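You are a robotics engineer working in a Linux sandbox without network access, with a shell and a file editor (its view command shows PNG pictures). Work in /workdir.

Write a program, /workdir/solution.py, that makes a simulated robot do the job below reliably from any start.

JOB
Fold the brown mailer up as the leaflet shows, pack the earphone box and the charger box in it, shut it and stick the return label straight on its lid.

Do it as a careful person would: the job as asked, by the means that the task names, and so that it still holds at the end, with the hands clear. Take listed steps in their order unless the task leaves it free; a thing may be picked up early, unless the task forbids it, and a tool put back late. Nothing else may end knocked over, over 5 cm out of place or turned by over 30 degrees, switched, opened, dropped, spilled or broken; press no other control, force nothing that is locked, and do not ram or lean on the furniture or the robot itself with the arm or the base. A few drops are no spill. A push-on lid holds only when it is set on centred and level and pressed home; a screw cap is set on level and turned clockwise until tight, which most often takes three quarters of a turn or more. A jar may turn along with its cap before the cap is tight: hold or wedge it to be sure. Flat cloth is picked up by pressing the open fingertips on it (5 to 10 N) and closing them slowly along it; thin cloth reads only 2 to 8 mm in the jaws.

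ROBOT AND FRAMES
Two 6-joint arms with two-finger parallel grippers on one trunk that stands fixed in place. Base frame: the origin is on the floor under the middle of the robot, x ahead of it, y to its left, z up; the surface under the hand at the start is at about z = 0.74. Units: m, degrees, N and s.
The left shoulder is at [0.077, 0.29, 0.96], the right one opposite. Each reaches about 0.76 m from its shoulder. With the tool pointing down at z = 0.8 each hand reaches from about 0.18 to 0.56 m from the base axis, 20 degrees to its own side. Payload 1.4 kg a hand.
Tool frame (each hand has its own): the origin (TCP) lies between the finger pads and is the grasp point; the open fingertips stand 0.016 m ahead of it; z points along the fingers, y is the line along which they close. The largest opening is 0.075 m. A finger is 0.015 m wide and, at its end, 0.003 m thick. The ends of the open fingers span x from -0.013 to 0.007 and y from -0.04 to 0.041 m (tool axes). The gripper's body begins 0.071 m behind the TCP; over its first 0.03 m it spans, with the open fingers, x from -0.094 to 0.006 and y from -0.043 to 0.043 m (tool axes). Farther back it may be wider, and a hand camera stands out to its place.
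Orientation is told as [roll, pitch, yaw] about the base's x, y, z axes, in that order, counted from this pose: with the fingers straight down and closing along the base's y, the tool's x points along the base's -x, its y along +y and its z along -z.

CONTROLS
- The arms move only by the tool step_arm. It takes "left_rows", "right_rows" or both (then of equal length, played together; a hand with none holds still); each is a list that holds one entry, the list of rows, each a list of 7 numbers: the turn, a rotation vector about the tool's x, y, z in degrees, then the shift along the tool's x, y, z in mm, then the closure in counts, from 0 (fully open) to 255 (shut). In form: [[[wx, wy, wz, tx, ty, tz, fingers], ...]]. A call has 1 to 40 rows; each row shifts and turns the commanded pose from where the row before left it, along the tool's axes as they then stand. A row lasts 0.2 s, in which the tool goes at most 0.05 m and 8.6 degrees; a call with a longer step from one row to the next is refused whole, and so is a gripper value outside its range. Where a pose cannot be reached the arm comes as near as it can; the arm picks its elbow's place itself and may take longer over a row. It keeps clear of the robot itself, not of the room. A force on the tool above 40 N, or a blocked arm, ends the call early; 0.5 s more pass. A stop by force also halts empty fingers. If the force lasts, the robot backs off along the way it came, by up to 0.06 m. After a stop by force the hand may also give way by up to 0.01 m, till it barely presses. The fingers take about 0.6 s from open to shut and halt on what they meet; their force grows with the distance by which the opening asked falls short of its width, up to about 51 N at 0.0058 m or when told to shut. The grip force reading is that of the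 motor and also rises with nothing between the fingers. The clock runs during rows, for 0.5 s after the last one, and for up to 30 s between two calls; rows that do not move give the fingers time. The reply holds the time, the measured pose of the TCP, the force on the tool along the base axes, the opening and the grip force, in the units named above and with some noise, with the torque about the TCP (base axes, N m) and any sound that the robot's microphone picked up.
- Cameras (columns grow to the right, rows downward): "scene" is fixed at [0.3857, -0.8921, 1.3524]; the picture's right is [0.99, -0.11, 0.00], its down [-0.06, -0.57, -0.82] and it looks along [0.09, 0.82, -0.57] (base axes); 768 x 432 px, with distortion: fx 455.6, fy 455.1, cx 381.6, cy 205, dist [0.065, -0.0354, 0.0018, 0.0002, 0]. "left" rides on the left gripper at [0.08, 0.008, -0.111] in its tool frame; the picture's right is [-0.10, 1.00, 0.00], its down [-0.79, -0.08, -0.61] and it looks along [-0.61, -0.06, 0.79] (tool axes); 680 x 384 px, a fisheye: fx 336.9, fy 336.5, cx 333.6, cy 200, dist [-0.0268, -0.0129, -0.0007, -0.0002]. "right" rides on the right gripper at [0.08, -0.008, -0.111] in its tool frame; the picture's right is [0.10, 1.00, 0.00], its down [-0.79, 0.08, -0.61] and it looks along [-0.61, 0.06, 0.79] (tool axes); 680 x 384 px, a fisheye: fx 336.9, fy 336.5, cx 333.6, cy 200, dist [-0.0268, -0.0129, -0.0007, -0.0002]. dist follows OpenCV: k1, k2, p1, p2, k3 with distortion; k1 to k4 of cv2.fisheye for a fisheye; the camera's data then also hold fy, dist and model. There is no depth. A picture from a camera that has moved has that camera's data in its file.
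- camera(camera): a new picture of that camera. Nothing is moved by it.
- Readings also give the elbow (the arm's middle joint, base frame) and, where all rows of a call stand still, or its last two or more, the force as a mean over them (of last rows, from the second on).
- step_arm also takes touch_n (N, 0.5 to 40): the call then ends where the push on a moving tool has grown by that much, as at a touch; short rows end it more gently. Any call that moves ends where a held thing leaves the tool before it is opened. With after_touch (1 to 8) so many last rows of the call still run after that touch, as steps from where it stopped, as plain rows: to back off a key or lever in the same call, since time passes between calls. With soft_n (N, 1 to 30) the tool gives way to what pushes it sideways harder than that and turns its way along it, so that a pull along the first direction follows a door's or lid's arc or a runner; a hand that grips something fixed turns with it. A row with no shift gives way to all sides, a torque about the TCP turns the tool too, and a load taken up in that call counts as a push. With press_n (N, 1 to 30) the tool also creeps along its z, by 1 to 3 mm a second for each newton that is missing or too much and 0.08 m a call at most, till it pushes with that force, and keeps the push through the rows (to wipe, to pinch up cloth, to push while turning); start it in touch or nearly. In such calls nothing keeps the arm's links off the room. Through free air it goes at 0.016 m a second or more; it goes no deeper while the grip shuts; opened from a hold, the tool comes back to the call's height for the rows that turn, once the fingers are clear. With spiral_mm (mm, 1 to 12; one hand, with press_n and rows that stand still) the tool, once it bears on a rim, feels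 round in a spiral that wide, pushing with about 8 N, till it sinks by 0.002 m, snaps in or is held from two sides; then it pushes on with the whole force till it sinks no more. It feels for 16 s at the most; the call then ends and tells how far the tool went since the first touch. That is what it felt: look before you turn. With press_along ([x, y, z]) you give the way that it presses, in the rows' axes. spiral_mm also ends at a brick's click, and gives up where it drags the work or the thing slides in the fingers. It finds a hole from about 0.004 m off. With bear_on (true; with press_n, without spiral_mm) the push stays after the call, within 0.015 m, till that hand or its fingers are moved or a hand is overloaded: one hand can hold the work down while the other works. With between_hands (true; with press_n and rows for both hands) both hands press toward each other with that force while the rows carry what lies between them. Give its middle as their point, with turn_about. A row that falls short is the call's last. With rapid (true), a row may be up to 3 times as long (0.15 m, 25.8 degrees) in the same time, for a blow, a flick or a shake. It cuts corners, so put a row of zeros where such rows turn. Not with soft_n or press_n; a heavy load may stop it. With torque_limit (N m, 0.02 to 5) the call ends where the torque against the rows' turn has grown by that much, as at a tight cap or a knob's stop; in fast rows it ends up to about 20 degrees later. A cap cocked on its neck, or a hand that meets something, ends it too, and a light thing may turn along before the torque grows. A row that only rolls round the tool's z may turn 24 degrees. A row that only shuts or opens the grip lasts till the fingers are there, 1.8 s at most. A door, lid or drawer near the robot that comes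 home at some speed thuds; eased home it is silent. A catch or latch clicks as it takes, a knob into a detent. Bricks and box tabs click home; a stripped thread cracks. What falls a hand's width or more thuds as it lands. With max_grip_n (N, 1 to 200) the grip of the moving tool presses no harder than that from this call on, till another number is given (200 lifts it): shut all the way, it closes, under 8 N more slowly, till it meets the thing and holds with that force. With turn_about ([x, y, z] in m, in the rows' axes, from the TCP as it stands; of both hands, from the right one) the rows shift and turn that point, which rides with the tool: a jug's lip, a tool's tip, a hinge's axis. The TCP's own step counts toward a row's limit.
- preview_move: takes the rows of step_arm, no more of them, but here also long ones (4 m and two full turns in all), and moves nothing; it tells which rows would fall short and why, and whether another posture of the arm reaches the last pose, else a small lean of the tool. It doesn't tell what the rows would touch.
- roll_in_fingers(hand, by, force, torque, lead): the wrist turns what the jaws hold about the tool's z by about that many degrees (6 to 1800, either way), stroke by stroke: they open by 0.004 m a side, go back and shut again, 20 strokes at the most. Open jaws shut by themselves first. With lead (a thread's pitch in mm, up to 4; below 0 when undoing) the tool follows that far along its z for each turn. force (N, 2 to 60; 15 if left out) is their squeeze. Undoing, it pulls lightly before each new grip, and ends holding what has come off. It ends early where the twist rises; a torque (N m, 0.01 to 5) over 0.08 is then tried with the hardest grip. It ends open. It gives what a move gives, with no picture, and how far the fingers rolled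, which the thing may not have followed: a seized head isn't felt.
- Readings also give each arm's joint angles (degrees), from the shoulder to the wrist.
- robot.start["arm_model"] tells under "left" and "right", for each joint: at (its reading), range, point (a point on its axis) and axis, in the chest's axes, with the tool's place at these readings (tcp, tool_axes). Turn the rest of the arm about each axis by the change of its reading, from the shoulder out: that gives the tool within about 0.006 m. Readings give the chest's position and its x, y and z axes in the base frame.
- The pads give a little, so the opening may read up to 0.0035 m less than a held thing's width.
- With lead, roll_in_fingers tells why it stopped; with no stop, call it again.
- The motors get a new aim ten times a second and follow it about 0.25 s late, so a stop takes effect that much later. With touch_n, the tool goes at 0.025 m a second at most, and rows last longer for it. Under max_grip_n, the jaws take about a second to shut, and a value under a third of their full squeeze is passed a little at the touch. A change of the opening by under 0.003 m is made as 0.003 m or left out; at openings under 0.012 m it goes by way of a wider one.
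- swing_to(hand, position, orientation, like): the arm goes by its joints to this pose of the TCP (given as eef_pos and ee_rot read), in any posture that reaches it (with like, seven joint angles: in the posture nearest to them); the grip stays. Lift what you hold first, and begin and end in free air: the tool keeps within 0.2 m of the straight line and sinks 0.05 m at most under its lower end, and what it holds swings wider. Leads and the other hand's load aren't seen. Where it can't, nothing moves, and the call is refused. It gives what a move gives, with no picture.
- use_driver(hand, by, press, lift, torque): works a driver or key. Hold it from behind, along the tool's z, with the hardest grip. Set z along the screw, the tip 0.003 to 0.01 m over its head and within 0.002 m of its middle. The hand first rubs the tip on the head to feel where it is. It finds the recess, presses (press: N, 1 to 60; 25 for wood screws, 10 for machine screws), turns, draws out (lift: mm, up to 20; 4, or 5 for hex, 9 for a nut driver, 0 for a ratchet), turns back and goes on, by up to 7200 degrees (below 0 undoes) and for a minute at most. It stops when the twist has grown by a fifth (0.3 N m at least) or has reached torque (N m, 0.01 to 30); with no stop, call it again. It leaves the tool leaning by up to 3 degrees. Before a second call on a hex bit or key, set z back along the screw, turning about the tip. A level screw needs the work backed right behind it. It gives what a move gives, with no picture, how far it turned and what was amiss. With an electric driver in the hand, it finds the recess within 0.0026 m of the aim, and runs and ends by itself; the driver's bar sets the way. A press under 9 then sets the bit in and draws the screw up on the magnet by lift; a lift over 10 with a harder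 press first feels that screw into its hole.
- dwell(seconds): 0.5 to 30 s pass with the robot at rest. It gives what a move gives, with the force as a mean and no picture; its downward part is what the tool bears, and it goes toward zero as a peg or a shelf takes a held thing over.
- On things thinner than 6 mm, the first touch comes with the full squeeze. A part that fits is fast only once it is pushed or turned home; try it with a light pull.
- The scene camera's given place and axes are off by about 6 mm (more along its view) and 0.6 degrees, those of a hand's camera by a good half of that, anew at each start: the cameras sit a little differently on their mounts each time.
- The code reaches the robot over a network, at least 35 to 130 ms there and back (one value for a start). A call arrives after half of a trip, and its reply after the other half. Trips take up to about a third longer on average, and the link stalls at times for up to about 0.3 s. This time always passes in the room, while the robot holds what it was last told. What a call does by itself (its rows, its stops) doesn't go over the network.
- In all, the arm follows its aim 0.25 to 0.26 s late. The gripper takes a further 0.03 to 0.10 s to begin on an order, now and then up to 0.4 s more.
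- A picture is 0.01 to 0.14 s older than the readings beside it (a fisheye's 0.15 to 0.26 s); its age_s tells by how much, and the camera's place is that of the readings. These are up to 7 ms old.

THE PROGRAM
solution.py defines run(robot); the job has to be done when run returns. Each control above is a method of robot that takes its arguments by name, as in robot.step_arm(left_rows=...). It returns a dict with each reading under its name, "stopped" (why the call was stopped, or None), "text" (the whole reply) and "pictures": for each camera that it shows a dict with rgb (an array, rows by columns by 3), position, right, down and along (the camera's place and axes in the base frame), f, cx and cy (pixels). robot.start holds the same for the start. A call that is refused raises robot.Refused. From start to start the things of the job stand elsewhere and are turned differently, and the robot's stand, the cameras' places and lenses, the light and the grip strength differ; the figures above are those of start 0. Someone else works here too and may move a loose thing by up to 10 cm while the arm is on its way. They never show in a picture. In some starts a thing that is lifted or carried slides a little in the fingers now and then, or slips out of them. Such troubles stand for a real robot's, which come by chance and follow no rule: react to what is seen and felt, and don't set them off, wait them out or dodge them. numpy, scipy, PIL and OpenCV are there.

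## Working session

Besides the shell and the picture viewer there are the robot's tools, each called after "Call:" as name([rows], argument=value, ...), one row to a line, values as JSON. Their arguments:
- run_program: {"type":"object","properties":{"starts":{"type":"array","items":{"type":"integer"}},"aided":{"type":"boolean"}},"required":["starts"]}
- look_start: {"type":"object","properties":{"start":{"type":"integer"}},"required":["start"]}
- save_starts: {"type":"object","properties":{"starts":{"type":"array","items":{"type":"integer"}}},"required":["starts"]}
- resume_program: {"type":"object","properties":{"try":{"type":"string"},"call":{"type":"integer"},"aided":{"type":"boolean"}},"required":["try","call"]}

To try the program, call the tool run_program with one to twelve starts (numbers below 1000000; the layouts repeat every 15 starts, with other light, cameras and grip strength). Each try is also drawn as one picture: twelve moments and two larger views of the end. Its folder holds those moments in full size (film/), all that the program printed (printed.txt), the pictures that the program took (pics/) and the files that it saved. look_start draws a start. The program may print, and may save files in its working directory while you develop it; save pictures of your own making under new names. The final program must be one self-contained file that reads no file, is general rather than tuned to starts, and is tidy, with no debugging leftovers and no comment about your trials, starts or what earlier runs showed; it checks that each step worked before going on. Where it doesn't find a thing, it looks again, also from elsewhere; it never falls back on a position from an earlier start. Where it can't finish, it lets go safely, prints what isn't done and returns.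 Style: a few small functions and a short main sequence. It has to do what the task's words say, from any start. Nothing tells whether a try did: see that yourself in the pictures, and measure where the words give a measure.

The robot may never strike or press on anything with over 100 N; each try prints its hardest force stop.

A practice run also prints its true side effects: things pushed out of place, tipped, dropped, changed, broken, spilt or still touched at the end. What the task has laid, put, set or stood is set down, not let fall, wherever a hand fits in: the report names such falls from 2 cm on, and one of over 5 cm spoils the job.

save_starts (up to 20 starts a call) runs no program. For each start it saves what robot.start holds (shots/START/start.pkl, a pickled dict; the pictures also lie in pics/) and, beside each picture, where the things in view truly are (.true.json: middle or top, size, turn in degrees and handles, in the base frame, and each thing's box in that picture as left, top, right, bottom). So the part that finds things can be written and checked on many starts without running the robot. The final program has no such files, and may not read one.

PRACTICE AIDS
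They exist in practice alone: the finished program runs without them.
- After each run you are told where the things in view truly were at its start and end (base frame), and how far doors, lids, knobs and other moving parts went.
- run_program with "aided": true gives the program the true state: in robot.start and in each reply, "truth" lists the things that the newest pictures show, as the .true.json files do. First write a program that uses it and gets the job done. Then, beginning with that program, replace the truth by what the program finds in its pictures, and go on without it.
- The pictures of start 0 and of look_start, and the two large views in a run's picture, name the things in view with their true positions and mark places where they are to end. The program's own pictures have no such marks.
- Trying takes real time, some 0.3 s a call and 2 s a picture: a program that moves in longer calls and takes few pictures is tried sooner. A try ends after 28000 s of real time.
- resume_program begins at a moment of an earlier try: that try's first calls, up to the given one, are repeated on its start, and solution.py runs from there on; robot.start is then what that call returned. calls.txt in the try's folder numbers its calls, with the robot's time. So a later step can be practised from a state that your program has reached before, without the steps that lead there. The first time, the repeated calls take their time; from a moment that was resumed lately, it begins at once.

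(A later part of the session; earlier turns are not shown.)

```bash
cd /workdir; cat main.py; sed -n 1,400p ops.py
```

```text
from ops import *

# ---------------------------------------------------------------- the job
STEPS = [('find the blank', calibrate), ('find the other things', survey), ('lay the blank out', lay_out),
         ('crease the back wall', pry, 'back'), ('crease the front wall', pry, 'front'),
         ('stand the front wall up', fold_front), ('stand the back wall up', fold_back),
         ('turn the right ears in', fold_ears, 'right'), ('turn the left ears in', fold_ears, 'left'),
         ('fold the left side', fold_left_side), ('fold the right side', fold_right_side), ('bring the mailer round', bring_round),
         ('pack the earphone box', pack, 'earphone box'), ('pack the charger box', pack, 'charger box'),
         ('fold the flap', fold_flap), ('fold the wings', fold_wings), ('shut the lid', shut_lid),
         ('take the label', take_label), ('stick the label on', stick_label), ('smooth the label', smooth_label)]


def retreat(job):
    """Sets down what is carried, lets go, and draws the hands back the way their fingers point."""
    job.relax()
    with contextlib.suppress(Failed):
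        if job.landing and job.landing[0].opening > MM:
            job.go(*job.landing, speed=15)
        if job.carried and job.left.opening > .03:
            hand, (name, place, grasp) = job.left, job.carried
            travel(job, on_box(hand, place, grasp, 100), speed=30)
            set_down(job, hand, name, lambda z, down: on_box(hand, place, grasp, z, down))
    job.carried = job.landing = None
    for hand in job.hands:
        with contextlib.suppress(Failed):
            here = hand.now
            job.go(hand, (here, FREE))
            job.go(hand, (here, FREE), (here, FREE), grip=counts(hand.opening / MM + 14), max_grip_n=200)
            job.go(hand, raised((here @ pose(p=(0, 0, -.07)), FREE), 25), speed=15)
            job.go(hand, hand.lifted(170), hand.home(), grip=OPEN)


def attempt(job, what, step, *arguments):
    """Does a step, and begins it anew from a safe place if it fails; tells whether it got done."""
    for job.again in (False, True, True, True)[:job.tries]:  #dev
        try:
            step(job, *arguments)
            return True
        except (Failed, ValueError, cv2.error) as trouble:
            print(f'Could not {what}, as {trouble}.')
            job.failed(str(trouble))  #dev
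            retreat(job)
            if isinstance(trouble, Lost):
                job.find_anew()
    return False


def run(robot):
    job = Job(robot)
    for number, step in enumerate(STEPS):
        if not attempt(job, *step):
            print('Stopped. Not done:', ', '.join(what for what, *_ in STEPS[number:]))
            return
from plan import *

# ---------------------------------------------------------------- front wall, back wall and ears
HOLDS = {'left': (205, 35, 26), 'right': (150, 30, 14)}
PRIES = {'back': ((111, 120.5), 1, 64, 26, 8, 3.1), 'front': ((45, -123), -1, 62.5, 21, 4, 3.8)}
EARS = {'front': ((-55, 75, 28, -16), (-25, 75, 28, -22), (-6, 75, 28, -26), (20, 75, 35, -24), (50, 75, 44, -16),
                  (80, 60, 44, 16), (105, 60, 44, 18), (130, 60, 42, 24), (158, 60, 35, 24)),
        'back': ((-40, -20, 4, 45), (-10, -20, -10, 48), (20, -30, -10, 48), (50, -40, -8, 42),
                 (80, -45, -5, 40), (105, -45, 0, 40), (130, -45, 6, 40), (176, -45, 8, 40))}
EARS_OUT = {'front': -30, 'back': -8}


def on_side(hand, z, force=0):
    """The waypoint of both open fingertips on the blank's flat side."""
    x, pitch, _ = HOLDS[hand.side]
    return hand.at(x, 0, z, 90, pitch, push=(0, 0, -force))


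def hold(job, hand):
    """Presses the blank to the table, unless the hand does so already."""
    if not hand.push.any():
        may_tip = job.again and job.angles.get('back', 0) < 50
        job.sight(hand, on_side(hand, 90), loose={'base': (0, 18), 'back': (0, 18)} if may_tip else None, grip=OPEN)
        lowering = (25, 0), (14, 0), (9, 0), (5, 0), (3, 1), (3, 2), (3, 4), (3, HOLDS[hand.side][2])
        job.go(hand, *[on_side(hand, z, force) for z, force in lowering], speed=20, give=.135)
        job.angles['back'] = job.angles.get('back', 0) + job.angles.pop('base', 0)


def let_go(job, hand, rise=70):
    job.go(hand, hand.shifted(0, 0, 0), hand.shifted(0, 0, rise))


def prying(hand, wall, z=0, angle=0, down=0, twist=0, beyond=None, inward=0):
    """The waypoint of a hand with one fingertip in a wall's crease and the other at its cut edge, or wide open and some mm beyond it."""
    edge, side, width, *_ = PRIES[wall]
    way, span = np.array([0, side, 0]), width if beyond is None else 75
    return hand.at(*((*edge, 3 + z) - way * (span - (beyond or 0))), yaw=90, lean=-side * angle, finger=-side * span / 2,
                   push=(0, -side * inward, -down), twist=np.cross(way, (0, 0, twist)))


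def grip_wall(job, wall, beyond, inward):
    """Stands the fingers astride a flat wall, shares the push between them and grips; gives the hand's dip and its push."""
    def at(z=0, **how):
        return prying(hand, wall, z, -dip, **how)

    hand, (_, side, width, press, _, dip) = job.right, PRIES[wall]
    job.sight(hand, at(105, beyond=beyond), at(45, beyond=beyond), grip=OPEN)
    job.go(hand, at(12, beyond=beyond))
    job.look(hand, reaches=(8, 5, 4, 4))
    while press > 17 and hand.room(hand.bent(*at(down=press, twist=-.2, inward=inward))) < -4:
        press -= 2
    job.go(hand, *[at(z, down=f, twist=t, beyond=beyond) for z, f, t in ((8, 0, 0), (5, 0, 0), (2, 0, 0), (0, 2, -.07), (0, 4, -.2))])
    job.go(hand, *[at(down=4, twist=-.2, inward=.7 * inward)] * 2, grip=counts(width), max_grip_n=200)
    for _ in range(4):
        job.go(hand, *[at(down=press, twist=-.2, inward=inward)] * 2)
        on_edge = side * hand.box[:3, 0] @ hand.torque / (press * width * MM / 2) + .4 - inward / 40
        job.note('dip %.1f on edge %.2f' % (dip, on_edge - .4), press, hand.tip(side * width / 2), hand.tip(-side * width / 2), hand.box[:3, :3].T @ hand.force)  #dev
        if abs(on_edge) < .35:
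            break
        dip -= .4 * on_edge
    job.go(hand, hand.stay(), hand.stay(), grip=SHUT, max_grip_n=12)
    job.tell(hand, 'edge', side * hand.opening * 500)  #dev
    return dip, press


def is_up(job, wall):
    job.sight(job.right, job.right.at(130, 0, 110, 70, 20), loose={wall: (16, 2, 45, 80) if job.again else (16, 2)})
    return job.angles[wall] > 9


def pry(job, wall):
    """Grips a flat wall between its crease and its edge and tips the hand over, till the wall stays clear of the table.

    A push toward the base gives the finger at the edge more hold, and keeps the other from sliding."""
    def at(z=0, angle=0, **how):
        return prying(hand, wall, z, angle - dip, **how)

    hand, (_, _, width, _, beyond, _) = job.right, PRIES[wall]
    hold(job, job.left)
    if job.again and is_up(job, wall):
        return
    for inward in (5, 6, 4) if wall == 'front' else (0, 3, 5):
        dip, press = grip_wall(job, wall, beyond, inward)
        if hand.opening < .0575:
            beyond += 2.5 if hand.opening < .05 else -2.5
            job.go(hand, at(), at(), at(40), grip=OPEN)
            continue
        job.go(hand, *[at(0, a, down=np.interp(a, [10, 35], [press, 18]), twist=.33 * min(1, a / 15), inward=np.interp(a, [20, 45], [inward, 0]))
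                       for a in range(5, 51, 5)], spin=6)
        job.tell(hand, 'top', PRIES[wall][1] * hand.opening * 500)  #dev
        job.go(hand, *[at(0, a, down=18, twist=.33 * (a - 28) / 25) for a in range(48, 27, -5)], spin=6)
        job.go(hand, at(0, 28, down=9), grip=counts(width + 5))
        job.go(hand, at(0, 28), at(60, 23))
        if is_up(job, wall):
            return
    raise Failed(f'the {wall} wall does not come up')


def on_wall(hand, wall, angle, load=0., out=0., down=0, pitch=16):
    """The waypoint of a finger that hooks a wall (the back wall by a wing, first with this pitch) and pushes it over the base."""
    u, n = arc(angle)
    if wall == 'back':
        way, rim, r = 1, 164, np.interp(angle, [90, 110, 130], [144, 105, 57])
        slope, bite = 90 + np.interp(angle, [25, 90, 120], [pitch, pitch / 2 - 8, 0]), 2 + pitch / 13
        x, turned = np.interp(angle, [90, 115], [90, 45]), dict(pitch=slope - 90, lean=np.interp(angle, [60, 120, 140], [28, 38, 25]))
    else:
        way, rim, r, slope, bite = -1, 67, np.interp(angle, [15, 40, 85, 110, 140], [54, 50, 50, 57, 59.5]), 90, 4
        x, turned = -20, dict(yaw=90, pitch=15, finger=-37.5)
    y, z = (56.5, 1.5) + rim * u - (rim - r) * arc(max(angle, slope))[0] - np.interp(angle, [40, 90], [0, 2]) * n + (out, 0)
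    force = load * .26 / (r * MM) * n - np.interp(angle, [45, 90], [bite, 0]) * u * (out == 0) - (.2 * down, down)
    return hand.at(x, way * y, z, push=(0, way * force[0], force[1]), **turned)


def fold_wall(job, wall, gap, force, pitch=16):
    """Pushes a wall far over the base, so that it stands about upright when it has sprung back."""
    def at(angle, load=0., **how):
        return on_wall(hand, wall, angle, load, pitch=pitch, **how)

    hand, first, last, rest = job.right, job.angles[wall], 146, 81
    job.go(hand, raised(at(first, out=gap), 35), at(first, out=gap), at(first, out=gap / 2), at(first), at(first), speed=25, max_grip_n=200)
    job.tell(hand, 'bite', -37.5 * (hand.grip == OPEN))  #dev
    sweep = [at(a, min(1, (a - first) / (14 + .6 * first))) for a in np.arange(first + 4, last, 6)]
    job.go(hand, *sweep, at(last, 1), *[at(last, 1, down=10)] * 2, speed=20)
    level = hand.tip()[2]
    job.note('level %.0f' % level)  #dev
    require(level > (24 if wall == 'back' else 15), f'the {wall} wall has slipped off the finger')
    with contextlib.suppress(Stopped):
        for down in range(13, force + 1, 3):
            sunk = level - hand.tip()[2] - .3 * (down - 13)
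            require(sunk < 12, f'the finger has slid down the {wall} wall')
            job.go(hand, *[at(last + np.clip(sunk, 0, 9) + 3, 1, down=down)] * 2)
    job.tell(hand, 'over %d %.1f' % (down, sunk), -37.5 * (hand.grip == OPEN)); job.ang('', ('left',))  #dev
    job.go(hand, *[at(a, min(1, (a - rest) / 20), out=.1) for a in np.linspace(last, rest, 8)], at(rest, out=12), raised(at(rest, out=12), 60), speed=25)
    job.angles.update({wall: rest, **{f'{side} {wall} ear': EARS_OUT[wall] for side in HOLDS}})


def fold_front(job):
    hand = job.right
    pry(job, 'front') if job.again else hold(job, job.left)
    job.sight(hand, hand.at(40, -90, 110, 90, 15), loose={'front': 4}, grip=OPEN)
    fold_wall(job, 'front', 7, 31)
    job.sight(hand, hand.at(120, -20, 130, 70, 20), loose={'front': (81, 55, 25), 'right front ear': 15, 'left front ear': 15})
    require(job.angles['front'] > 68, 'the front wall does not stand')


def back_stands(job):
    hand = job.right
    job.sight(hand, hand.at(230, 0, 150, 65, 30), hand.at(190, 0, 100, 75, 30), loose={'back': (78, 60, 44, 28, 12), 'lid': 3, 'front': 4})
    return job.angles['back'] > 62


def fold_back(job):
    def hook(pitch):
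        return on_wall(hand, 'back', job.angles['back'], out=10, pitch=pitch)

    hand = job.right
    hold(job, job.left)
    if job.again and back_stands(job):
        return
    if job.again and job.angles['back'] < 20:
        pry(job, 'back')
    if job.angles['back'] < 25:
        job.sight(hand, hand.at(120, 50, 130), hand.at(150, 160, 100, 0, 25, 20), loose={'back': 4}, grip=SHUT)
    else:
        job.go(hand, hand.at(230, 0, 150, 65, 30), hand.at(220, 80, 200, 0, 18, 20), grip=SHUT)
    pitch = next((pitch for pitch in (16, 21, 26, 31) if hand.room(raised(hook(pitch), 45)[0]) > 10), 36)
    job.note('hook pitch', pitch)  #dev
    job.go(hand, raised(hook(pitch), 45), max_grip_n=200)
    if job.angles['back'] < 25:
        job.look(hand, {'back': 4})
    fold_wall(job, 'back', 10, 13, pitch)
    job.go(hand, hand.at(220, 80, 185, 0, 18, 20), speed=38, spin=7)
    require(back_stands(job), 'the back wall does not stand')


def on_ear(hand, end, angle, force=0., out=0, up=0, beyond=0):
    """The waypoint of a fingertip that pushes an ear low down, where its wall is hardly loaded.

    The back wall leans, so that its ears rise as they turn, and the fingertip rises with them."""
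    way, table, (u, n) = (1 if end == 'back' else -1), np.array(EARS[end]), arc(angle)
    rise = np.interp(angle, [-10, 35, 90, 150], [0, 1, 1, 0]) * (end == 'back')
    (x, y), z = (38 - 5 * rise) * u - 5 * n, np.interp(angle, [20, 60], [14, 10]) + 12 * rise
    turned = [np.interp(angle, table[:, 0], column) for column in table.T[1:]]
    return hand.at(90 + x + out, way * (58.5 - y + beyond), z + up, *turned, push=(force * n[0], -way * force * n[1], 0))


def behind_ear(hand, end):
    """The waypoints that bring a fingertip behind an ear: from above at the front, and low from the side under the leaning back wall."""
    steps = ((50, 60, 8), (42, 3, 8), (5, 0, 8)) if end == 'back' else ((10, 100, 0), (0, 40, 0))
    return [on_ear(hand, end, EARS[end][0][0], 0, *step) for step in (*steps, (0, 0, 0))]


def sticks_out(job, hand, picture, ear):
    """Whether card shows, beside the rest of the mailer, where this ear would stand if it were left out."""
    camera, brown = inv(hand.box) @ picture['pose'], brownness(cv2.GaussianBlur(picture['rgb'], (0, 0), .7))
    free = (cv2.dilate(covered(picture, camera, job.angles, PANELS), np.ones((11, 11))) == 0) & np.isfinite(brown)
    regions = [free & (covered(picture, camera, {**job.angles, ear: angle}, [ear]) > 0) for angle in (-10, -45)]
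    job.note('ear out', ear, ['%d/%d' % ((brown[r] > .09).sum(), r.sum()) for r in regions])  #dev
    return any((brown[region] > .09).sum() > .25 * region.sum() for region in regions)


def sweep_ear(job, hand, end):
    def at(angle, force=0., **how):
        return on_ear(hand, end, angle, force, **how)

    first, last = EARS[end][0][0], EARS[end][-1][0]
    job.go(hand, *behind_ear(hand, end), grip=SHUT, speed=25, spin=7, max_grip_n=200)
    job.tell(hand, 'behind')  #dev
    job.go(hand, *[at(a, np.interp(a, [-15, 15], [0, 2])) for a in np.linspace(first, last, 16)], at(last, 2), spin=6)
    short = np.linalg.norm((hand.now - hand.goal)[:2, 3]) / MM
    job.tell(hand, 'swept'); job.ang('ear', (hand.side,))  #dev
    easing = [at(a, np.interp(a, [90, 158], [0, 1.8])) for a in np.linspace(last - 18, 80, 5)]
    job.go(hand, *easing, at(80, out=20, up=10), at(80, out=50, up=70), spin=7)
    require(short < 24, f'the {hand.side} {end} ear has jammed')


def fold_ears(job, side):
    """Sweeps both ears of a side far in, while the other hand holds the blank."""
    hand, holder = job.hands if side == 'left' else job.hands[::-1]
    ears = {f'{side} {end} ear': end for end in ('back', 'front')}
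    if side == 'right':
        shift_for(job, ear_work(job), BEARING, 16)
    hold(job, holder)
    if hand.push.any():
        let_go(job, hand)
    job.sight(hand, hand.at(190, 0, 100, 75, 30), loose={'back': 6, 'front': 4})
    for ear, end in ears.items():
        if job.angles[ear] < 45:
            sweep_ear(job, hand, end)
            job.angles[ear] = 84
    job.sight(hand, hand.at(190, 0, 120, 75, 30), loose={'back': (68, 52), 'front': 6, **dict.fromkeys(ears, 8)})
    job.ang('ears', (hand.side,))  #dev
    picture = job.view(hand)
    missed = {ear: EARS_OUT[end] for ear, end in ears.items() if sticks_out(job, hand, picture, ear)}
    job.angles.update(missed)
    require(not missed, f'the {side} ears do not stay in')


# ---------------------------------------------------------------- side walls
BESIDE = (250, -6, 105, 0, 35, 45)
ROLLING = ((55, 64, 30, 2.5), (54, 64, 15, 2.5), (50, 58, 4, 2.5), (42, 50, 0, 2.5), (30, 42, 0, 2), (20, 36, 0, 1), (20, 26, 0, 0), (20, 16, 0, -1))
PRESSES = (11.5, 15, 18.5, 22, 24)


def on_front(hand, wall=90, up=0, down=0):
    """The waypoint of a pinch on the front wall from above."""
    box = hand.box @ pose(p=(0, 0, up * MM)) @ hinged(rx(90 - wall), (0, -56.5, 1.5))
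    return hand.at(50, -56.5, 36, 90, 30, push=(0, 0, -down), box=box)


def square_front(job):
    """Pinches the front wall and sets it upright."""
    hand = job.right
    job.sight(hand, on_front(hand, 85, up=70), loose={'back': 8, 'front': 8}, grip=counts(44))
    wall = job.angles['front']
    job.go(hand, on_front(hand, wall, up=40), on_front(hand, wall), on_front(hand, wall), max_grip_n=200)
    job.go(hand, *[hand.stay()] * 4, grip=SHUT)
    job.go(hand, on_front(hand, wall, down=4), *[on_front(hand, 93, down=6)] * 2, on_front(hand))
    job.go(hand, on_front(hand), on_front(hand), on_front(hand, up=80), grip=counts(44))
    job.angles['front'] = 89


def on_lid(hand, wall=90, out=0, down=0, upright=False):
    """The waypoint of a pinch on the lid from the side."""
    y, z = (56.5, 1.5) + 134 * arc(wall)[0]
    return hand.at(77 + out, y, z + .3 * out, 90, 52, push=(0, 0, -down), roll=0 if upright else wall - 90)


def take_lid(job, hand):
    """Pinches the lid and stands the back wall up by it."""
    job.sight(hand, hand.at(190, 10, 160, 72, 42), on_lid(hand, job.angles['back'], 75, upright=True), loose={'back': 8, 'front': 4}, grip=OPEN)
    wall = job.angles['back']
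    job.go(hand, *[on_lid(hand, wall + 3, out, upright=True) for out in (65, 0)], max_grip_n=200)
    job.go(hand, *[on_lid(hand, a) for a in np.linspace((wall + 84) / 2, 84, 5)], grip=SHUT)
    job.tell(hand, 'pinch')  #dev
    require(hand.opening > MM, 'the lid is not held')
    job.angles['back'] = 84


def rising(hand, outer, bend, load=0., out=0, opening=0):
    """The waypoint of a finger that pushes on the inner wall, for these angles of the side's creases."""
    u, n = arc(outer + bend)
    x, z = (93.3, 1.5) + 70.4 * arc(outer)[0] + 67 * u - 22 * arc(max(outer + bend, 56))[0] - 1.5 * n + (out, 0)
    return hand.at(x, -6, z + out / 8, 0, 35, 45 - .7 * out, -3 - opening / 2, (load * n[0], 0, load * n[1]))


def astride(hand, z, opening, lean=0, inward=0., down=0., out=0):
    """The waypoint of a hand whose outer fingertip lies on the upright side wall."""
    return hand.at(95 + out, -6, z, 0, 35, lean, opening / 2, (-inward, 0, -down))


def tilted(hand, waypoint, tilt, up):
    """The waypoint of a hand that holds the mailer, tilted about the hand's own side and lifted."""
    lifted = pose(p=(0, 0, up * MM)) @ hinged(ry(-hand.sign * tilt), (-hand.sign * 95, 0, 0))
    return hand.box @ lifted @ inv(hand.box) @ waypoint[0], FREE


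def raise_side(job, hand, holder, pressed):
    """Lifts the mailer, to a better spot if need be, sets its side down on a finger and pushes that side upright."""
    job.sight(hand, hand.at(*BESIDE), loose={'back': 4, hand.side + ' outer': (0, 45) if job.again else 2}, grip=SHUT)
    spot, gain = best_pose(job, side_work(job, hand), job.outline(), BEARING[:4], job.box, BOXES)
    aside = spot @ inv(job.box) if gain > 7 else np.eye(4)
    held, pressed = (aside @ holder.goal, FREE), (aside @ pressed[0], pressed[1])
    job.place(aside @ job.box)
    job.landing = holder, held
    job.move({hand: [hand.at(*BESIDE), rising(hand, 9, 11, out=35)], holder: [tilted(holder, held, 4, 52)]}, speed=15, spin=3, max_grip_n=200)
    job.ang('tilt', (hand.side,))  #dev
    job.go(hand, rising(hand, 9, 11, out=10), *[rising(hand, 9, 11)] * 2)
    job.move({hand: [rising(hand, 9, 11, f) for f in (0, 0, .5, 1, 1.5)], holder: [tilted(holder, held, t, 13 * t) for t in (3, 2, 1, 0)] + [pressed]})
    job.landing = None
    job.go(hand, *[rising(hand, a, 18, 2.2) for a in (15, 24, 33, 42)], speed=20)
    job.tell(hand, 'half', -3); job.ang('', (hand.side,))  #dev
    job.go(hand, *[rising(hand, a, 18, f, opening=width) for a, f, width in (
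        (46, 2.3, 25), (50, 2.3, 50), (55, 2.4, 64), (64, 2.4, 64), (73, 2.4, 64), (82, 2.4, 64), (90, 2.4, 64))], speed=20, grip=counts(64))
    job.go(hand, rising(hand, 91, 32, 3, opening=64), rising(hand, 91, 45, 3, opening=64), astride(hand, 55, 64, 45, 3, 1), speed=14)
    job.tell(hand, 'span', 32); job.ang('', (hand.side,))  #dev


def raise_rolled_side(job, hand, holder, pressed):
    """Pushes a side upright whose inner wall has been rolled over before."""
    job.go(holder, pressed)
    job.sight(hand, astride(hand, 130, 75, 45, out=70), loose={hand.side + ' outer': (50, 88)}, grip=OPEN)
    pushing = [astride(hand, z, 75, 60, inward, out=out) for z, out, inward in ((80, 65, 0), (38, 60, 0), (38, 25, 1), (45, 3, 3))]
    job.go(hand, *pushing, speed=15, max_grip_n=200)
    job.go(hand, astride(hand, 55, 64, 45, 3, 1), grip=counts(64))


def press_tabs(job, hand, forces):
    """Drags a side's inner wall down in a light grip, harder and harder; tells whether both its tabs have clicked."""
    job.go(hand, *[astride(hand, 22, 9)] * 3, grip=SHUT, max_grip_n=9)
    for down in forces:
        if job.heard.count('click') < 2:
            with contextlib.suppress(Stopped):
                job.go(hand, astride(hand, 20, 9, down=down), give=.17)
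            job.tell(hand, 'press', 5); job.ang('', (hand.side,))  #dev
    job.go(hand, astride(hand, 20, 9))
    return job.heard.count('click') > 1


def latch_side(job, hand):
    """Rolls the inner wall over the ears, squeezes the two layers together and presses the tabs into their slots."""
    names = [f'{hand.side} {name}' for name in ('outer', 'top', 'inner', 'front ear', 'back ear')]
    job.heard, stood = '', job.angles.get(names[0], 0) > 84
    for z, opening, lean, down in ROLLING:
        job.go(hand, *[astride(hand, z, opening, lean, 1.5 * (z > 25), down)] * 2, grip=counts(opening))
        if opening in (50, 26): job.tell(hand, 'astride', opening / 2); job.ang('', (hand.side,))  #dev
    job.go(hand, *[astride(hand, 22, 9, down=-1)] * 3, grip=SHUT, max_grip_n=200)
    job.tell(hand, 'squeeze', 5); job.ang('', (hand.side,))  #dev
    require(hand.opening > .0065, f'the {hand.side} side has not rolled over')
    job.angles.update(zip(names, (50, 50, 80, 88, 88)))
    if not press_tabs(job, hand, PRESSES[:3]):
        job.go(hand, *[astride(hand, 22, 14)] * 2, grip=counts(14))
        job.tell(hand, 'eased', 7); job.ang('', (hand.side,))  #dev
        require(press_tabs(job, hand, PRESSES) or stood, f'the {hand.side} tabs have not clicked home')
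    job.angles.update(zip(names, (90, 81, 99, 90, 90)))


def grip_side(job, hand):
    """Grips a finished side wall, unless the hand does so already."""
    if hand.grip != SHUT:
        job.sight(hand, hand.at(200, -6, 150, 0, 35, 30), astride(hand, 110, 30, 10, out=10), grip=counts(30))
        job.go(hand, *[astride(hand, z, 30, out=10) for z in (80, 32, 32)], speed=20)
        job.go(hand, *[astride(hand, 32, 9)] * 3, grip=SHUT, max_grip_n=200)
    require(5 < hand.opening / MM < 13, 'the side wall is not held')


def leave_side(job, hand):
    z = hand.tip(0, hand.goal)[2]
    job.go(hand, astride(hand, z, 24), astride(hand, z, 24), astride(hand, 110, 24, 10), hand.at(210, -6, 140, 0, 35, 30), grip=counts(24), max_grip_n=200)


def fold_left_side(job):
    left, right = job.hands
    for hand in job.hands:
        if hand.push.any():
            let_go(job, hand, 100)
    job.go(left, left.home(), **FAST)
    if 'left inner' not in job.angles:
        shift_for(job, side_work(job, left, right), BEARING[:4], 8)
    square_front(job)
    take_lid(job, right)
    (raise_rolled_side if 'left inner' in job.angles else raise_side)(job, left, right, on_lid(right, 84, down=8))
    job.go(right, on_lid(right, 92, down=8))
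    latch_side(job, left)
    job.angles['back'] = 89
    job.go(left, astride(left, 20, 16), astride(left, 32, 16), grip=counts(20), max_grip_n=200)
    job.go(left, *[astride(left, 32, 9)] * 3, grip=SHUT)
    job.go(right, on_lid(right, 86))
    job.go(right, on_lid(right, 86), on_lid(right, 86, 75, upright=True), right.at(220, 0, 130, 45, 35, 20), grip=counts(40))


def fold_right_side(job):
    left, right = job.hands
    grip_side(job, left)
    (raise_rolled_side if 'right inner' in job.angles else raise_side)(job, right, left, astride(left, 32, 9, down=8))
    latch_side(job, right)
    job.angles.update(front=89, back=90)
    leave_side(job, right)
    job.go(left, astride(left, 32, 9))
```

```bash
cd /workdir; sed -n 400,620p ops.py; grep -n "def travel" -A32 plan.py; grep -n "def set_down" -A25 plan.py
```

```text
# ---------------------------------------------------------------- packing
SLOTS = {'earphone box': -31, 'charger box': 31}
VANTAGE = (200, 0, 160, 85, 42)


def bring_round(job):
    """Carries the open mailer by its side wall to where it can be packed and shut."""
    left, right = job.hands
    grip_side(job, left)
    job.sight(right, right.at(*VANTAGE), loose={'lid': 3})
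    job.go(right, right.home(), **FAST)
    target, _ = best_pose(job, closing_work(job), job.outline(), BEARING[:4], CLOSING, BOXES)
    here, there = left.stay(), (target @ inv(job.box) @ left.goal, FREE)
    job.landing = left, here
    job.go(left, raised(here, 0), raised(here, 30), raised(there, 30), raised(there, 8), there, speed=15, spin=3, max_grip_n=30)
    job.landing = None
    job.place(target)
    leave_side(job, left)
    job.sight(left, left.at(*VANTAGE), loose={'lid': 3}, grip=OPEN)
    job.closing = target
    require(not strayed(job), 'the mailer has not come round')


def strayed(job):
    return np.linalg.norm(apply(job.box, BEARING[:4]) - apply(job.closing, BEARING[:4]), axis=1).max() > .05


def find_at(job, hand, name, height, dark=0.):
    """The score and the pose of a small box near the fingers whose underside is this many mm over the table; dark card is left out."""
    picture, tip = job.view(hand), apply(hand.now, (0, 0, .016))[:2]
    picture.update(pose=pose(p=(0, 0, -height * MM)) @ picture['pose'], rgb=picture['rgb'] * ~(picture['rgb'].max(2, keepdims=True) < dark))
    return find(picture, name, (tip - .1, tip + .1))


def pick_up(job, name):
    """Grips a small box the way it is to be packed, after moving it to where that can be done; False if it is found in the mailer."""
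    things = job.site.things
    for _ in range(5):
        if outside(job.box, things[name][:3, 3], *STANDING[0]) < 0:
            return False
        ends = np.array([things[name], things[name] @ pose(rz(180))])
        costs = grasp_cost(job, name, ends, PACKING)
        things[name] = ends[costs.argmin()]
        job.note('pack', name, costs ** .5, things[name][:2, 3] / MM, round(heading(things[name])))  #dev
        if costs.min() > HARD:
            park(job, name, np.zeros((0, 3)))
        elif take_box(job, job.left, name, PACKING):
            return True
    raise Failed(f'the {name} could not be taken')


def slip_of(job, name, z):
    """Sees that the small box is still held, with the fingertips z mm high; gives how far it lies ahead of its place in the fingers."""
    hand = job.left
    score, seen = find_at(job, hand, name, z - 3)
    slip = inv(hand.now @ inv(on_box(hand, np.eye(4), PACKING, z)[0])) @ seen
    job.note('in hand', name, '%.2f' % score, slip[:3, 3] / MM, '%.1f' % wrap(heading(slip), 180), job.whereis(name), job.where())  #dev
    require(hand.opening > .03 and score > .3, f'the {name} has slipped in the fingers')
    return slip[1, 3]


def lies_in(job, name):
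    score, seen = find_at(job, job.left, name, 3, dark=.28)
    middle = (inv(job.left.box) @ seen)[:2, 3] / MM
    job.note('packed', name, '%.2f' % score, middle, job.whereis(name), job.where())  #dev
    job.go(job.left, over_slot(job.left, name))
    return score > .3 and (np.abs(middle) < (70, 45)).all()


def over_slot(hand, name, y=-22, z=125):
    return on_box(hand, hand.box, PACKING, z, 0, SLOTS[name], y)


def has_dropped_in(job, name):
    """Looks whether a small box that has left the fingers lies in the mailer."""
    travel(job, over_slot(job.left, name), grip=OPEN)
    job.sight(job.left, over_slot(job.left, name, -10, 105), loose={'lid': 3})
    return lies_in(job, name)


def lay_in(job, name):
    hand = job.left
    job.go(hand, *[on_box(hand, job.site.things[name], PACKING, z) for z in (15, 45)], speed=15)
    slip_of(job, name, 45)
    travel(job, over_slot(hand, name), over_slot(hand, name, -10, 105), speed=28)
    slip = slip_of(job, name, 105)
    job.sight(hand, hand.stay(), loose={'lid': 3})
    slot = hand.box @ pose(p=hand.flip @ (SLOTS[name] * MM, .003 - np.clip(slip, -.004, .008), 0))
    set_down(job, hand, name, lambda z, down: on_box(hand, slot, PACKING, z, down), 3)
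    require(lies_in(job, name), f'the {name} does not lie in the mailer')


def pack(job, name):
    if not job.again or strayed(job) or not has_dropped_in(job, name):
        if strayed(job):
            bring_round(job)
        if pick_up(job, name):
            lay_in(job, name)
    job.done.add(name)


# ---------------------------------------------------------------- shutting

def fork(hand, x, y, z, push=(0, 0, 0), opening=55, yaw=90):
    """The waypoint of the front finger of a hand that reaches in from the side."""
    return hand.at(x, y, z, yaw, 70, finger=-opening / 2, push=push)


def come_beside(job, hand, y, z, loose):
    """Finds the mailer, brings the hand beside its lid, and looks once more from there."""
    job.sight(hand, hand.at(*VANTAGE), loose={'lid': 3, **loose}, grip=counts(55))
    job.go(hand, fork(hand, 165, y, z))
    job.look(hand, dict.fromkeys(['lid', *loose], 3))


def hold_lid(job, hand):
    """Pinches the upright lid from the side, unless the hand does so already."""
    if hand.grip != SHUT:
        come_beside(job, hand, 29, 135, {})
        job.go(hand, fork(hand, 140, 29, 116), fork(hand, 58, 29, 116), max_grip_n=200)
        job.go(hand, *[fork(hand, 58, 55, 116, opening=3)] * 4, grip=SHUT)
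    require(hand.opening > MM, 'the lid is not held')


def on_flap(hand, angle, load=0., out=0):
    u, n = arc(angle)
    up, forward = 49 * u - 3 * n
    return fork(hand, 55 + out, 56.5 - forward + np.interp(angle, [30, 90], [4, 0]), 178.5 + up, (0, -load * (n[1] + .15), load * n[0]))


def fold_flap(job):
    holder, hand = job.hands
    if strayed(job):
        bring_round(job)
    hold_lid(job, holder)
    come_beside(job, hand, 20, 200, {})
    job.go(hand, on_flap(hand, -25, out=70), on_flap(hand, -25), on_flap(hand, -5), max_grip_n=200)
    job.insist(hand, [on_flap(hand, a, np.interp(a, [0, 20], [1, 5])) for a in (5, 15, 25, 40, 55, 70, 85, 100, 113, 125, 134)], holder)
    job.ang('flap', ('right',))  #dev
    job.relax()
    job.move({hand: [on_flap(hand, a, f, out) for a, f, out in ((125, 2, 0), (110, 1, 0), (90, 0, 0), (65, 0, 0), (65, 0, 60))], holder: [holder.stay()]})
    job.sight(hand, fork(hand, 170, 30, 150), loose={'lid': 3, 'flap': (66, 40, 10)})
    require(job.angles['flap'] > 48, 'the flap does not stay folded')


def on_wing(hand, angle, load=0., up=0):
    u, n = arc(angle)
    x, forward = 42 * u - 3 * n
    y, yaw = 56.5 - forward + np.interp(angle, [30, 90], [4, 0]), np.interp(angle, [-5, 25], [78, 90])
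    return fork(hand, 86 + x, y, 116 + up, (load * n[0], -load * n[1], 0), yaw=yaw)


def fold_wing(job, hand, holder):
    """Sweeps a wing round and pinches it flat on the lid, so that it stands square when it has sprung back."""
    job.go(hand, on_wing(hand, -25, up=65), on_wing(hand, -25), on_wing(hand, -5), grip=counts(55), max_grip_n=200)
    job.insist(hand, [on_wing(hand, a, np.interp(a, [0, 20], [1, 4])) for a in (5, 15, 30, 45, 60, 75, 90, 105, 120, 132, 132)], holder)
    job.go(hand, *[fork(hand, 57, 36, 116, (-2, 2, 0), 30)] * 2, grip=counts(30))
    job.relax()
    hand.grip = SHUT
    job.move({hand: [fork(hand, 57, 53, 116, opening=6)] * 4, holder: [holder.stay()]})
    job.tell(hand, 'flat'); job.ang('flat', (hand.side,))  #dev
    require(4 < hand.opening / MM < 8, f'the {hand.side} wing is not folded flat')
    job.angles[hand.side + ' wing'] = 172


def fold_wings(job):
    left, right = job.hands
    hold_lid(job, left)
    come_beside(job, right, 30, 150, {'flap': 6})
    fold_wing(job, right, left)
    job.go(left, fork(left, 58, 36, 116, opening=40), fork(left, 150, 36, 125, opening=40), grip=counts(40))
    come_beside(job, left, 30, 150, {})
    fold_wing(job, left, right)
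    for hand in (right, left):
        job.go(hand, *[fork(hand, 57, 36, 116, opening=30)] * 2, grip=counts(30), max_grip_n=200)
        job.go(hand, *[on_wing(hand, a) for a in (132, 120, 105, 90, 75)], fork(hand, 140, 15, 125), grip=counts(55), speed=12)
        job.angles[hand.side + ' wing'] = 100


def on_corner(hand, lid, flap, spare=0, down=0, up=0):
    """The waypoint and the opening of a hand with one fingertip on the flap and one on the lid's back, or spare mm short of it."""
    (u, n), (v, m), roll = arc(lid), arc(lid + flap), max(-8, lid + flap / 2 - 90)
    front = 110 * u + 34 * v - 1.5 * m
    opening = (front @ n + 1.5) / np.cos(np.radians(roll - lid)) + spare
    return hand.at(8, 56.5 - front[1], 68.5 + front[0] + up, 90, 20, finger=-opening / 2, push=(0, 0, -down), roll=roll), opening


def on_top(hand, lid, down=0, roll=0, opening=60):
    """The waypoint of the rear fingertip on the lid."""
    u, n = arc(lid)
    up, forward = 77 * u - 1.5 * n
    return hand.at(8, 56.5 - forward, 68.5 + up, 90, 20, finger=opening / 2, push=(0, 0, -down), roll=roll)


def lead_flap(job):
    """Pushes the flap down on the wings, and tips the lid over with both between the fingers till the flap is behind the front wall."""
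    watcher, hand = job.hands
    job.sight(hand, hand.at(*VANTAGE), loose={'lid': 3, 'flap': 4}, grip=counts(50))
    job.go(hand, hand.at(150, 20, 200, 90, 50), hand.at(100, 20, 230, 90, 40), hand.at(30, 50, 240, 90, 20), max_grip_n=200)
    job.look(hand, {'lid': 3, 'flap': 3})
    start, rest = job.angles['lid'], job.angles['flap']

    def press(lid, flap, **how):
        lid = max(start, lid)
        return on_corner(hand, lid, flap, 50 - on_corner(hand, lid, flap)[1], **how)[0]

    def tip_over(lids):
        for lid in lids:
            waypoint, opening = on_corner(hand, max(start, lid), 115, down=np.interp(lid, [14, 45], [6, 3.5]))
            job.go(hand, waypoint, waypoint, grip=counts(opening))
            job.tell(hand, 'corner %.0f' % lid, -opening / 2); job.ang('', ('left',))  #dev

    job.go(hand, *[press(0, rest, up=up) for up in (35, 10, 3)])
    job.go(hand, *[press(a, b, down=f) for a, b, f in ((0, rest, .5), (3, 80, 2.5), (5, 92, 4), (6, 102, 5), (7, 110, 6), (7, 110, 6))], speed=8)
    tip_over((8, 17, 26, 36, 46))
    job.angles.update(lid=max(start, 46), flap=112)
    require(job.watch(watcher, {'lid': 8, 'flap': 8}) and job.angles['flap'] > 104, 'the flap is not held in')
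    tip_over(np.array([54, 61, 68]) + np.clip(46 - job.angles['lid'], -5, 12))
    job.go(hand, on_top(hand, 70, 4, 22, 44), grip=counts(44))
252:def travel(job, *waypoints, name=None, **options):
253-    """Takes the left hand to the first waypoint by the way that keeps best clear of all things, and then along the others."""
254-    hand, points, ways = job.left, hand_points(75), []
255-    if job.carried:
256-        name, place, grasp = job.carried
257-        load = np.r_[rectangle(*BOXES[name][:2]), [(0, 0, -30)]] * MM
258-        points = np.r_[points, apply(inv(on_box(hand, place, grasp, 3)[0]) @ place, load)]
259-    start, end = hand.goal, waypoints[0][0]
260-    for height in (95, 130, 170, 215):
261-        first, last = [raised((M, FREE), max(0, height - hand.tip(0, M)[2]))[0] for M in (start, end)]
262-        for aside in [(x, y, 0) for x in (0, -.06, -.12, .06) for y in (0, .07, .14)]:
263-            middle = pose(p=aside) @ blend(first, last, .5)
264-            for way in ([start, first, M, last, end] for M in (middle, hand.over(middle[:3, 3], hand.tip(0, middle)[2])[0])):
265-                tools = np.array([blend(A, B, t) for A, B in zip(way, way[1:]) for t in (.2, .4, .6, .8, 1)])
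266-                length = sum(np.linalg.norm((B - A)[:3] * (.1, .1, .1, 1)) for A, B in zip(way, way[1:]))
267-                ways.append((hand_cost(job, name, tools[:, None], points, 22).mean() + length / MM / 40, way[1:-1]))
268-    way = min(ways, key=lambda option: option[0])[1]
269-    job.note('travel cost %.0f (plain %.0f)' % (min(c for c, _ in ways), ways[0][0]), *(hand.tip(0, M).round() for M in (start, way[1], end)))  #dev
270-    job.go(hand, *[(M, FREE) for M in way], *waypoints, **{**FAST, **options})
271-
272-
273-def place_cost(job, name, places, avoid):
274-    """How badly each of these places suits a small box that is to keep clear of these points."""
275-    rim = spread(places, np.array([(x, y, 0) for x in (-.5, 0, .5) for y in (-.5, -.17, .17, .5)]) * BOXES[name] * MM)
276-    gaps = cKDTree(np.r_[avoid, apply(job.box, job.outline())][:, :2]).query(rim[..., :2])[0] / MM
277-    return lack(gaps, 30) + 10 * (lack(gaps, 15) + lack(job.site.clearance(rim + (0, 0, .015), others(job, name)), 12) + lack(job.site.support(rim), 10))
278-
279-
280-def find_again(job, hand, name):
281-    """Finds a small box or the label near where it was, from where the hand is; tells how far (mm) it has moved."""
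282-    was = job.site.things[name]
283-    score, place = find(job.view(hand), name, (was[:2, 3] - .18, was[:2, 3] + .18))
284-    job.note('find', name, '%.2f' % score, place[:2, 3] / MM, round(heading(place)), job.whereis(name))  #dev
330:def set_down(job, hand, name, at, floor=0):
331-    """Lowers a small box by the waypoints at(z, down), lets it go and rises."""
332-    job.go(hand, *[at(floor + z, down) for z, down in ((22, 0), (9, 0), (3, 1), (3, 3))], speed=18)
333-    held, job.carried = abs(hand.opening / MM - BOXES[name][0]) < 6, None
334-    job.tell(hand, 'set down')  #dev
335-    job.go(hand, *[at(floor + 3, 0)] * 2, grip=counts(BOXES[name][0] + 7), max_grip_n=200)
336-    job.go(hand, at(floor + 28, 0), at(110, 0), speed=18)
337-    return held
338-
339-
340-def drag(job, name):
341-    """Drags a small box by a fingertip on its top to where it can be gripped."""
342-    def at(place, grasp, z, push=(0, 0, 0)):
343-        return hand.at(0, grasp[2], BOXES[name][2] + z, *grasp[:2], box=place)[0], np.r_[push, 0, 0, 0]
344-
345-    def touch_cost(places, grasp):
346-        return hand_cost(job, name, places[:, None] @ np.array([at(np.eye(4), grasp, z)[0] for z in (0, 45, 90)]), hand_points(0), 12)
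347-
348-    hand, things = job.left, job.site.things
349-    grasp = min([(yaw, pitch, y) for yaw in range(0, 360, 30) for pitch in (0, 20, 38) for y in (0, -22, 22)],
350-                key=lambda grasp: touch_cost(things[name][None], grasp)[0] + abs(grasp[2]))
351-    shifts = np.array([pose(p=(x, y, 0)) for x in np.arange(-.12, .13, .02) for y in np.arange(-.12, .13, .02)])
352-    places, halfway = shifts @ things[name], (shifts + np.eye(4)) / 2 @ things[name]
353-    cost = np.min([grasp_cost(job, name, places, other) for other in GRASPS], 0) + np.linalg.norm(shifts[:, :2, 3], axis=1) / MM
354-    cost += sum(share * (place_cost(job, name, P, np.zeros((0, 3))) + touch_cost(P, grasp)) for share, P in ((1, places), (.25, halfway)))
355-    shift = shifts[cost.argmin()]
```

```bash
cd /workdir; ls runs/097_start1085/ runs/097_start1085/film; ls runs/097_start1054/pics | grep png | tail -24 | tr '\n' ' '; sed -n 300,335p runs/097_start1054/calls.txt; cat mont.py
```

```text
runs/097_start1085/:
calls.txt
film
film.png
pics
printed.txt
solution.py

runs/097_start1085/film:
00_0s.png
01_19s.png
02_45s.png
03_72s.png
04_103s.png
05_132s.png
06_156s.png
07_198s.png
08_246s.png
09_306s.png
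10_374s.png
11_395s.png
273_right.png 278_left.png 307_right.png 333_right.png 341_left.png 344_left.png 347_left.png 353_left.png 357_left.png 360_left.png 365_left.png 371_left.png 386_left.png 396_scene.png 397_left.png 398_right.png 401_left.png 410_scene.png 411_left.png 412_right.png 415_left.png 424_scene.png 425_left.png 426_right.png 300 501.1 s step_arm
301 501.9 s step_arm
302 502.1 s camera
303 503.0 s step_arm
304 503.8 s step_arm
305 504.0 s camera
306 505.9 s step_arm
307 508.2 s step_arm
308 509.6 s step_arm
309 510.4 s step_arm
310 510.6 s camera
311 516.2 s step_arm
312 517.0 s step_arm
313 517.9 s swing_to
314 518.0 s camera
315 519.0 s step_arm
316 519.9 s step_arm
317 520.0 s camera
318 522.4 s step_arm
319 523.4 s step_arm
320 525.5 s step_arm
321 526.3 s step_arm
322 526.4 s camera
323 527.6 s step_arm
324 532.4 s step_arm
325 533.2 s step_arm
326 534.0 s step_arm
327 534.9 s swing_to
328 535.0 s camera
329 537.6 s step_arm
330 538.5 s step_arm
331 539.7 s step_arm
332 541.8 s step_arm
333 545.5 s step_arm
334 546.5 s step_arm
335 547.5 s step_arm
import sys,cv2,numpy as np,glob
# usage: mont.py run cols scale [patterns...]
run=sorted(glob.glob('/workdir/runs/'+sys.argv[1]+'*'))[-1]; cols=int(sys.argv[2]); sc=float(sys.argv[3]); ims=[]
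for pat in sys.argv[4:]:
    crop=None
    if ':' in pat: pat,c=pat.split(':'); crop=list(map(int,c.split(',')))
    sl=slice(None)
    if '@' in pat: pat,c=pat.split('@'); sl=slice(*[int(x) if x else None for x in c.split('~')])
    for f in sorted(glob.glob(run+'/'+('' if '/' in pat else 'pics/')+pat+'.png'))[sl]:
        im=cv2.imread(f)
        if crop: im=im[crop[1]:crop[3],crop[0]:crop[2]]
        im=cv2.resize((255*(im/255.)**.7).astype(np.uint8),None,fx=sc,fy=sc,interpolation=cv2.INTER_CUBIC if sc>1 else cv2.INTER_AREA)
        cv2.putText(im,f.split('/')[-1][:-4],(3,14),0,.5,(0,255,255),1); ims.append(im)
H=max(i.shape[0] for i in ims); W=max(i.shape[1] for i in ims)
ims=[np.pad(i,((0,H-i.shape[0]),(0,W-i.shape[1]),(0,0))) for i in ims]
while len(ims)%cols: ims.append(np.zeros_like(ims[0]))
cv2.imwrite('/workdir/pics/a.png',np.vstack([np.hstack(ims[i:i+cols]) for i in range(0,len(ims),cols)]))
```

```bash
cd /workdir; python3 mont.py 097_start1054 3 0.75 353_left 357_left 360_left 365_left 371_left 386_left 396_scene 397_left 398_right; cp pics/a.png pics/b.png; python3 mont.py 097_start1085 3 0.75 '23[0-9]_*' 242_right 245_right 261_left 270_scene 271_left 272_right 'film/09*'
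```

```text
(no output)
```

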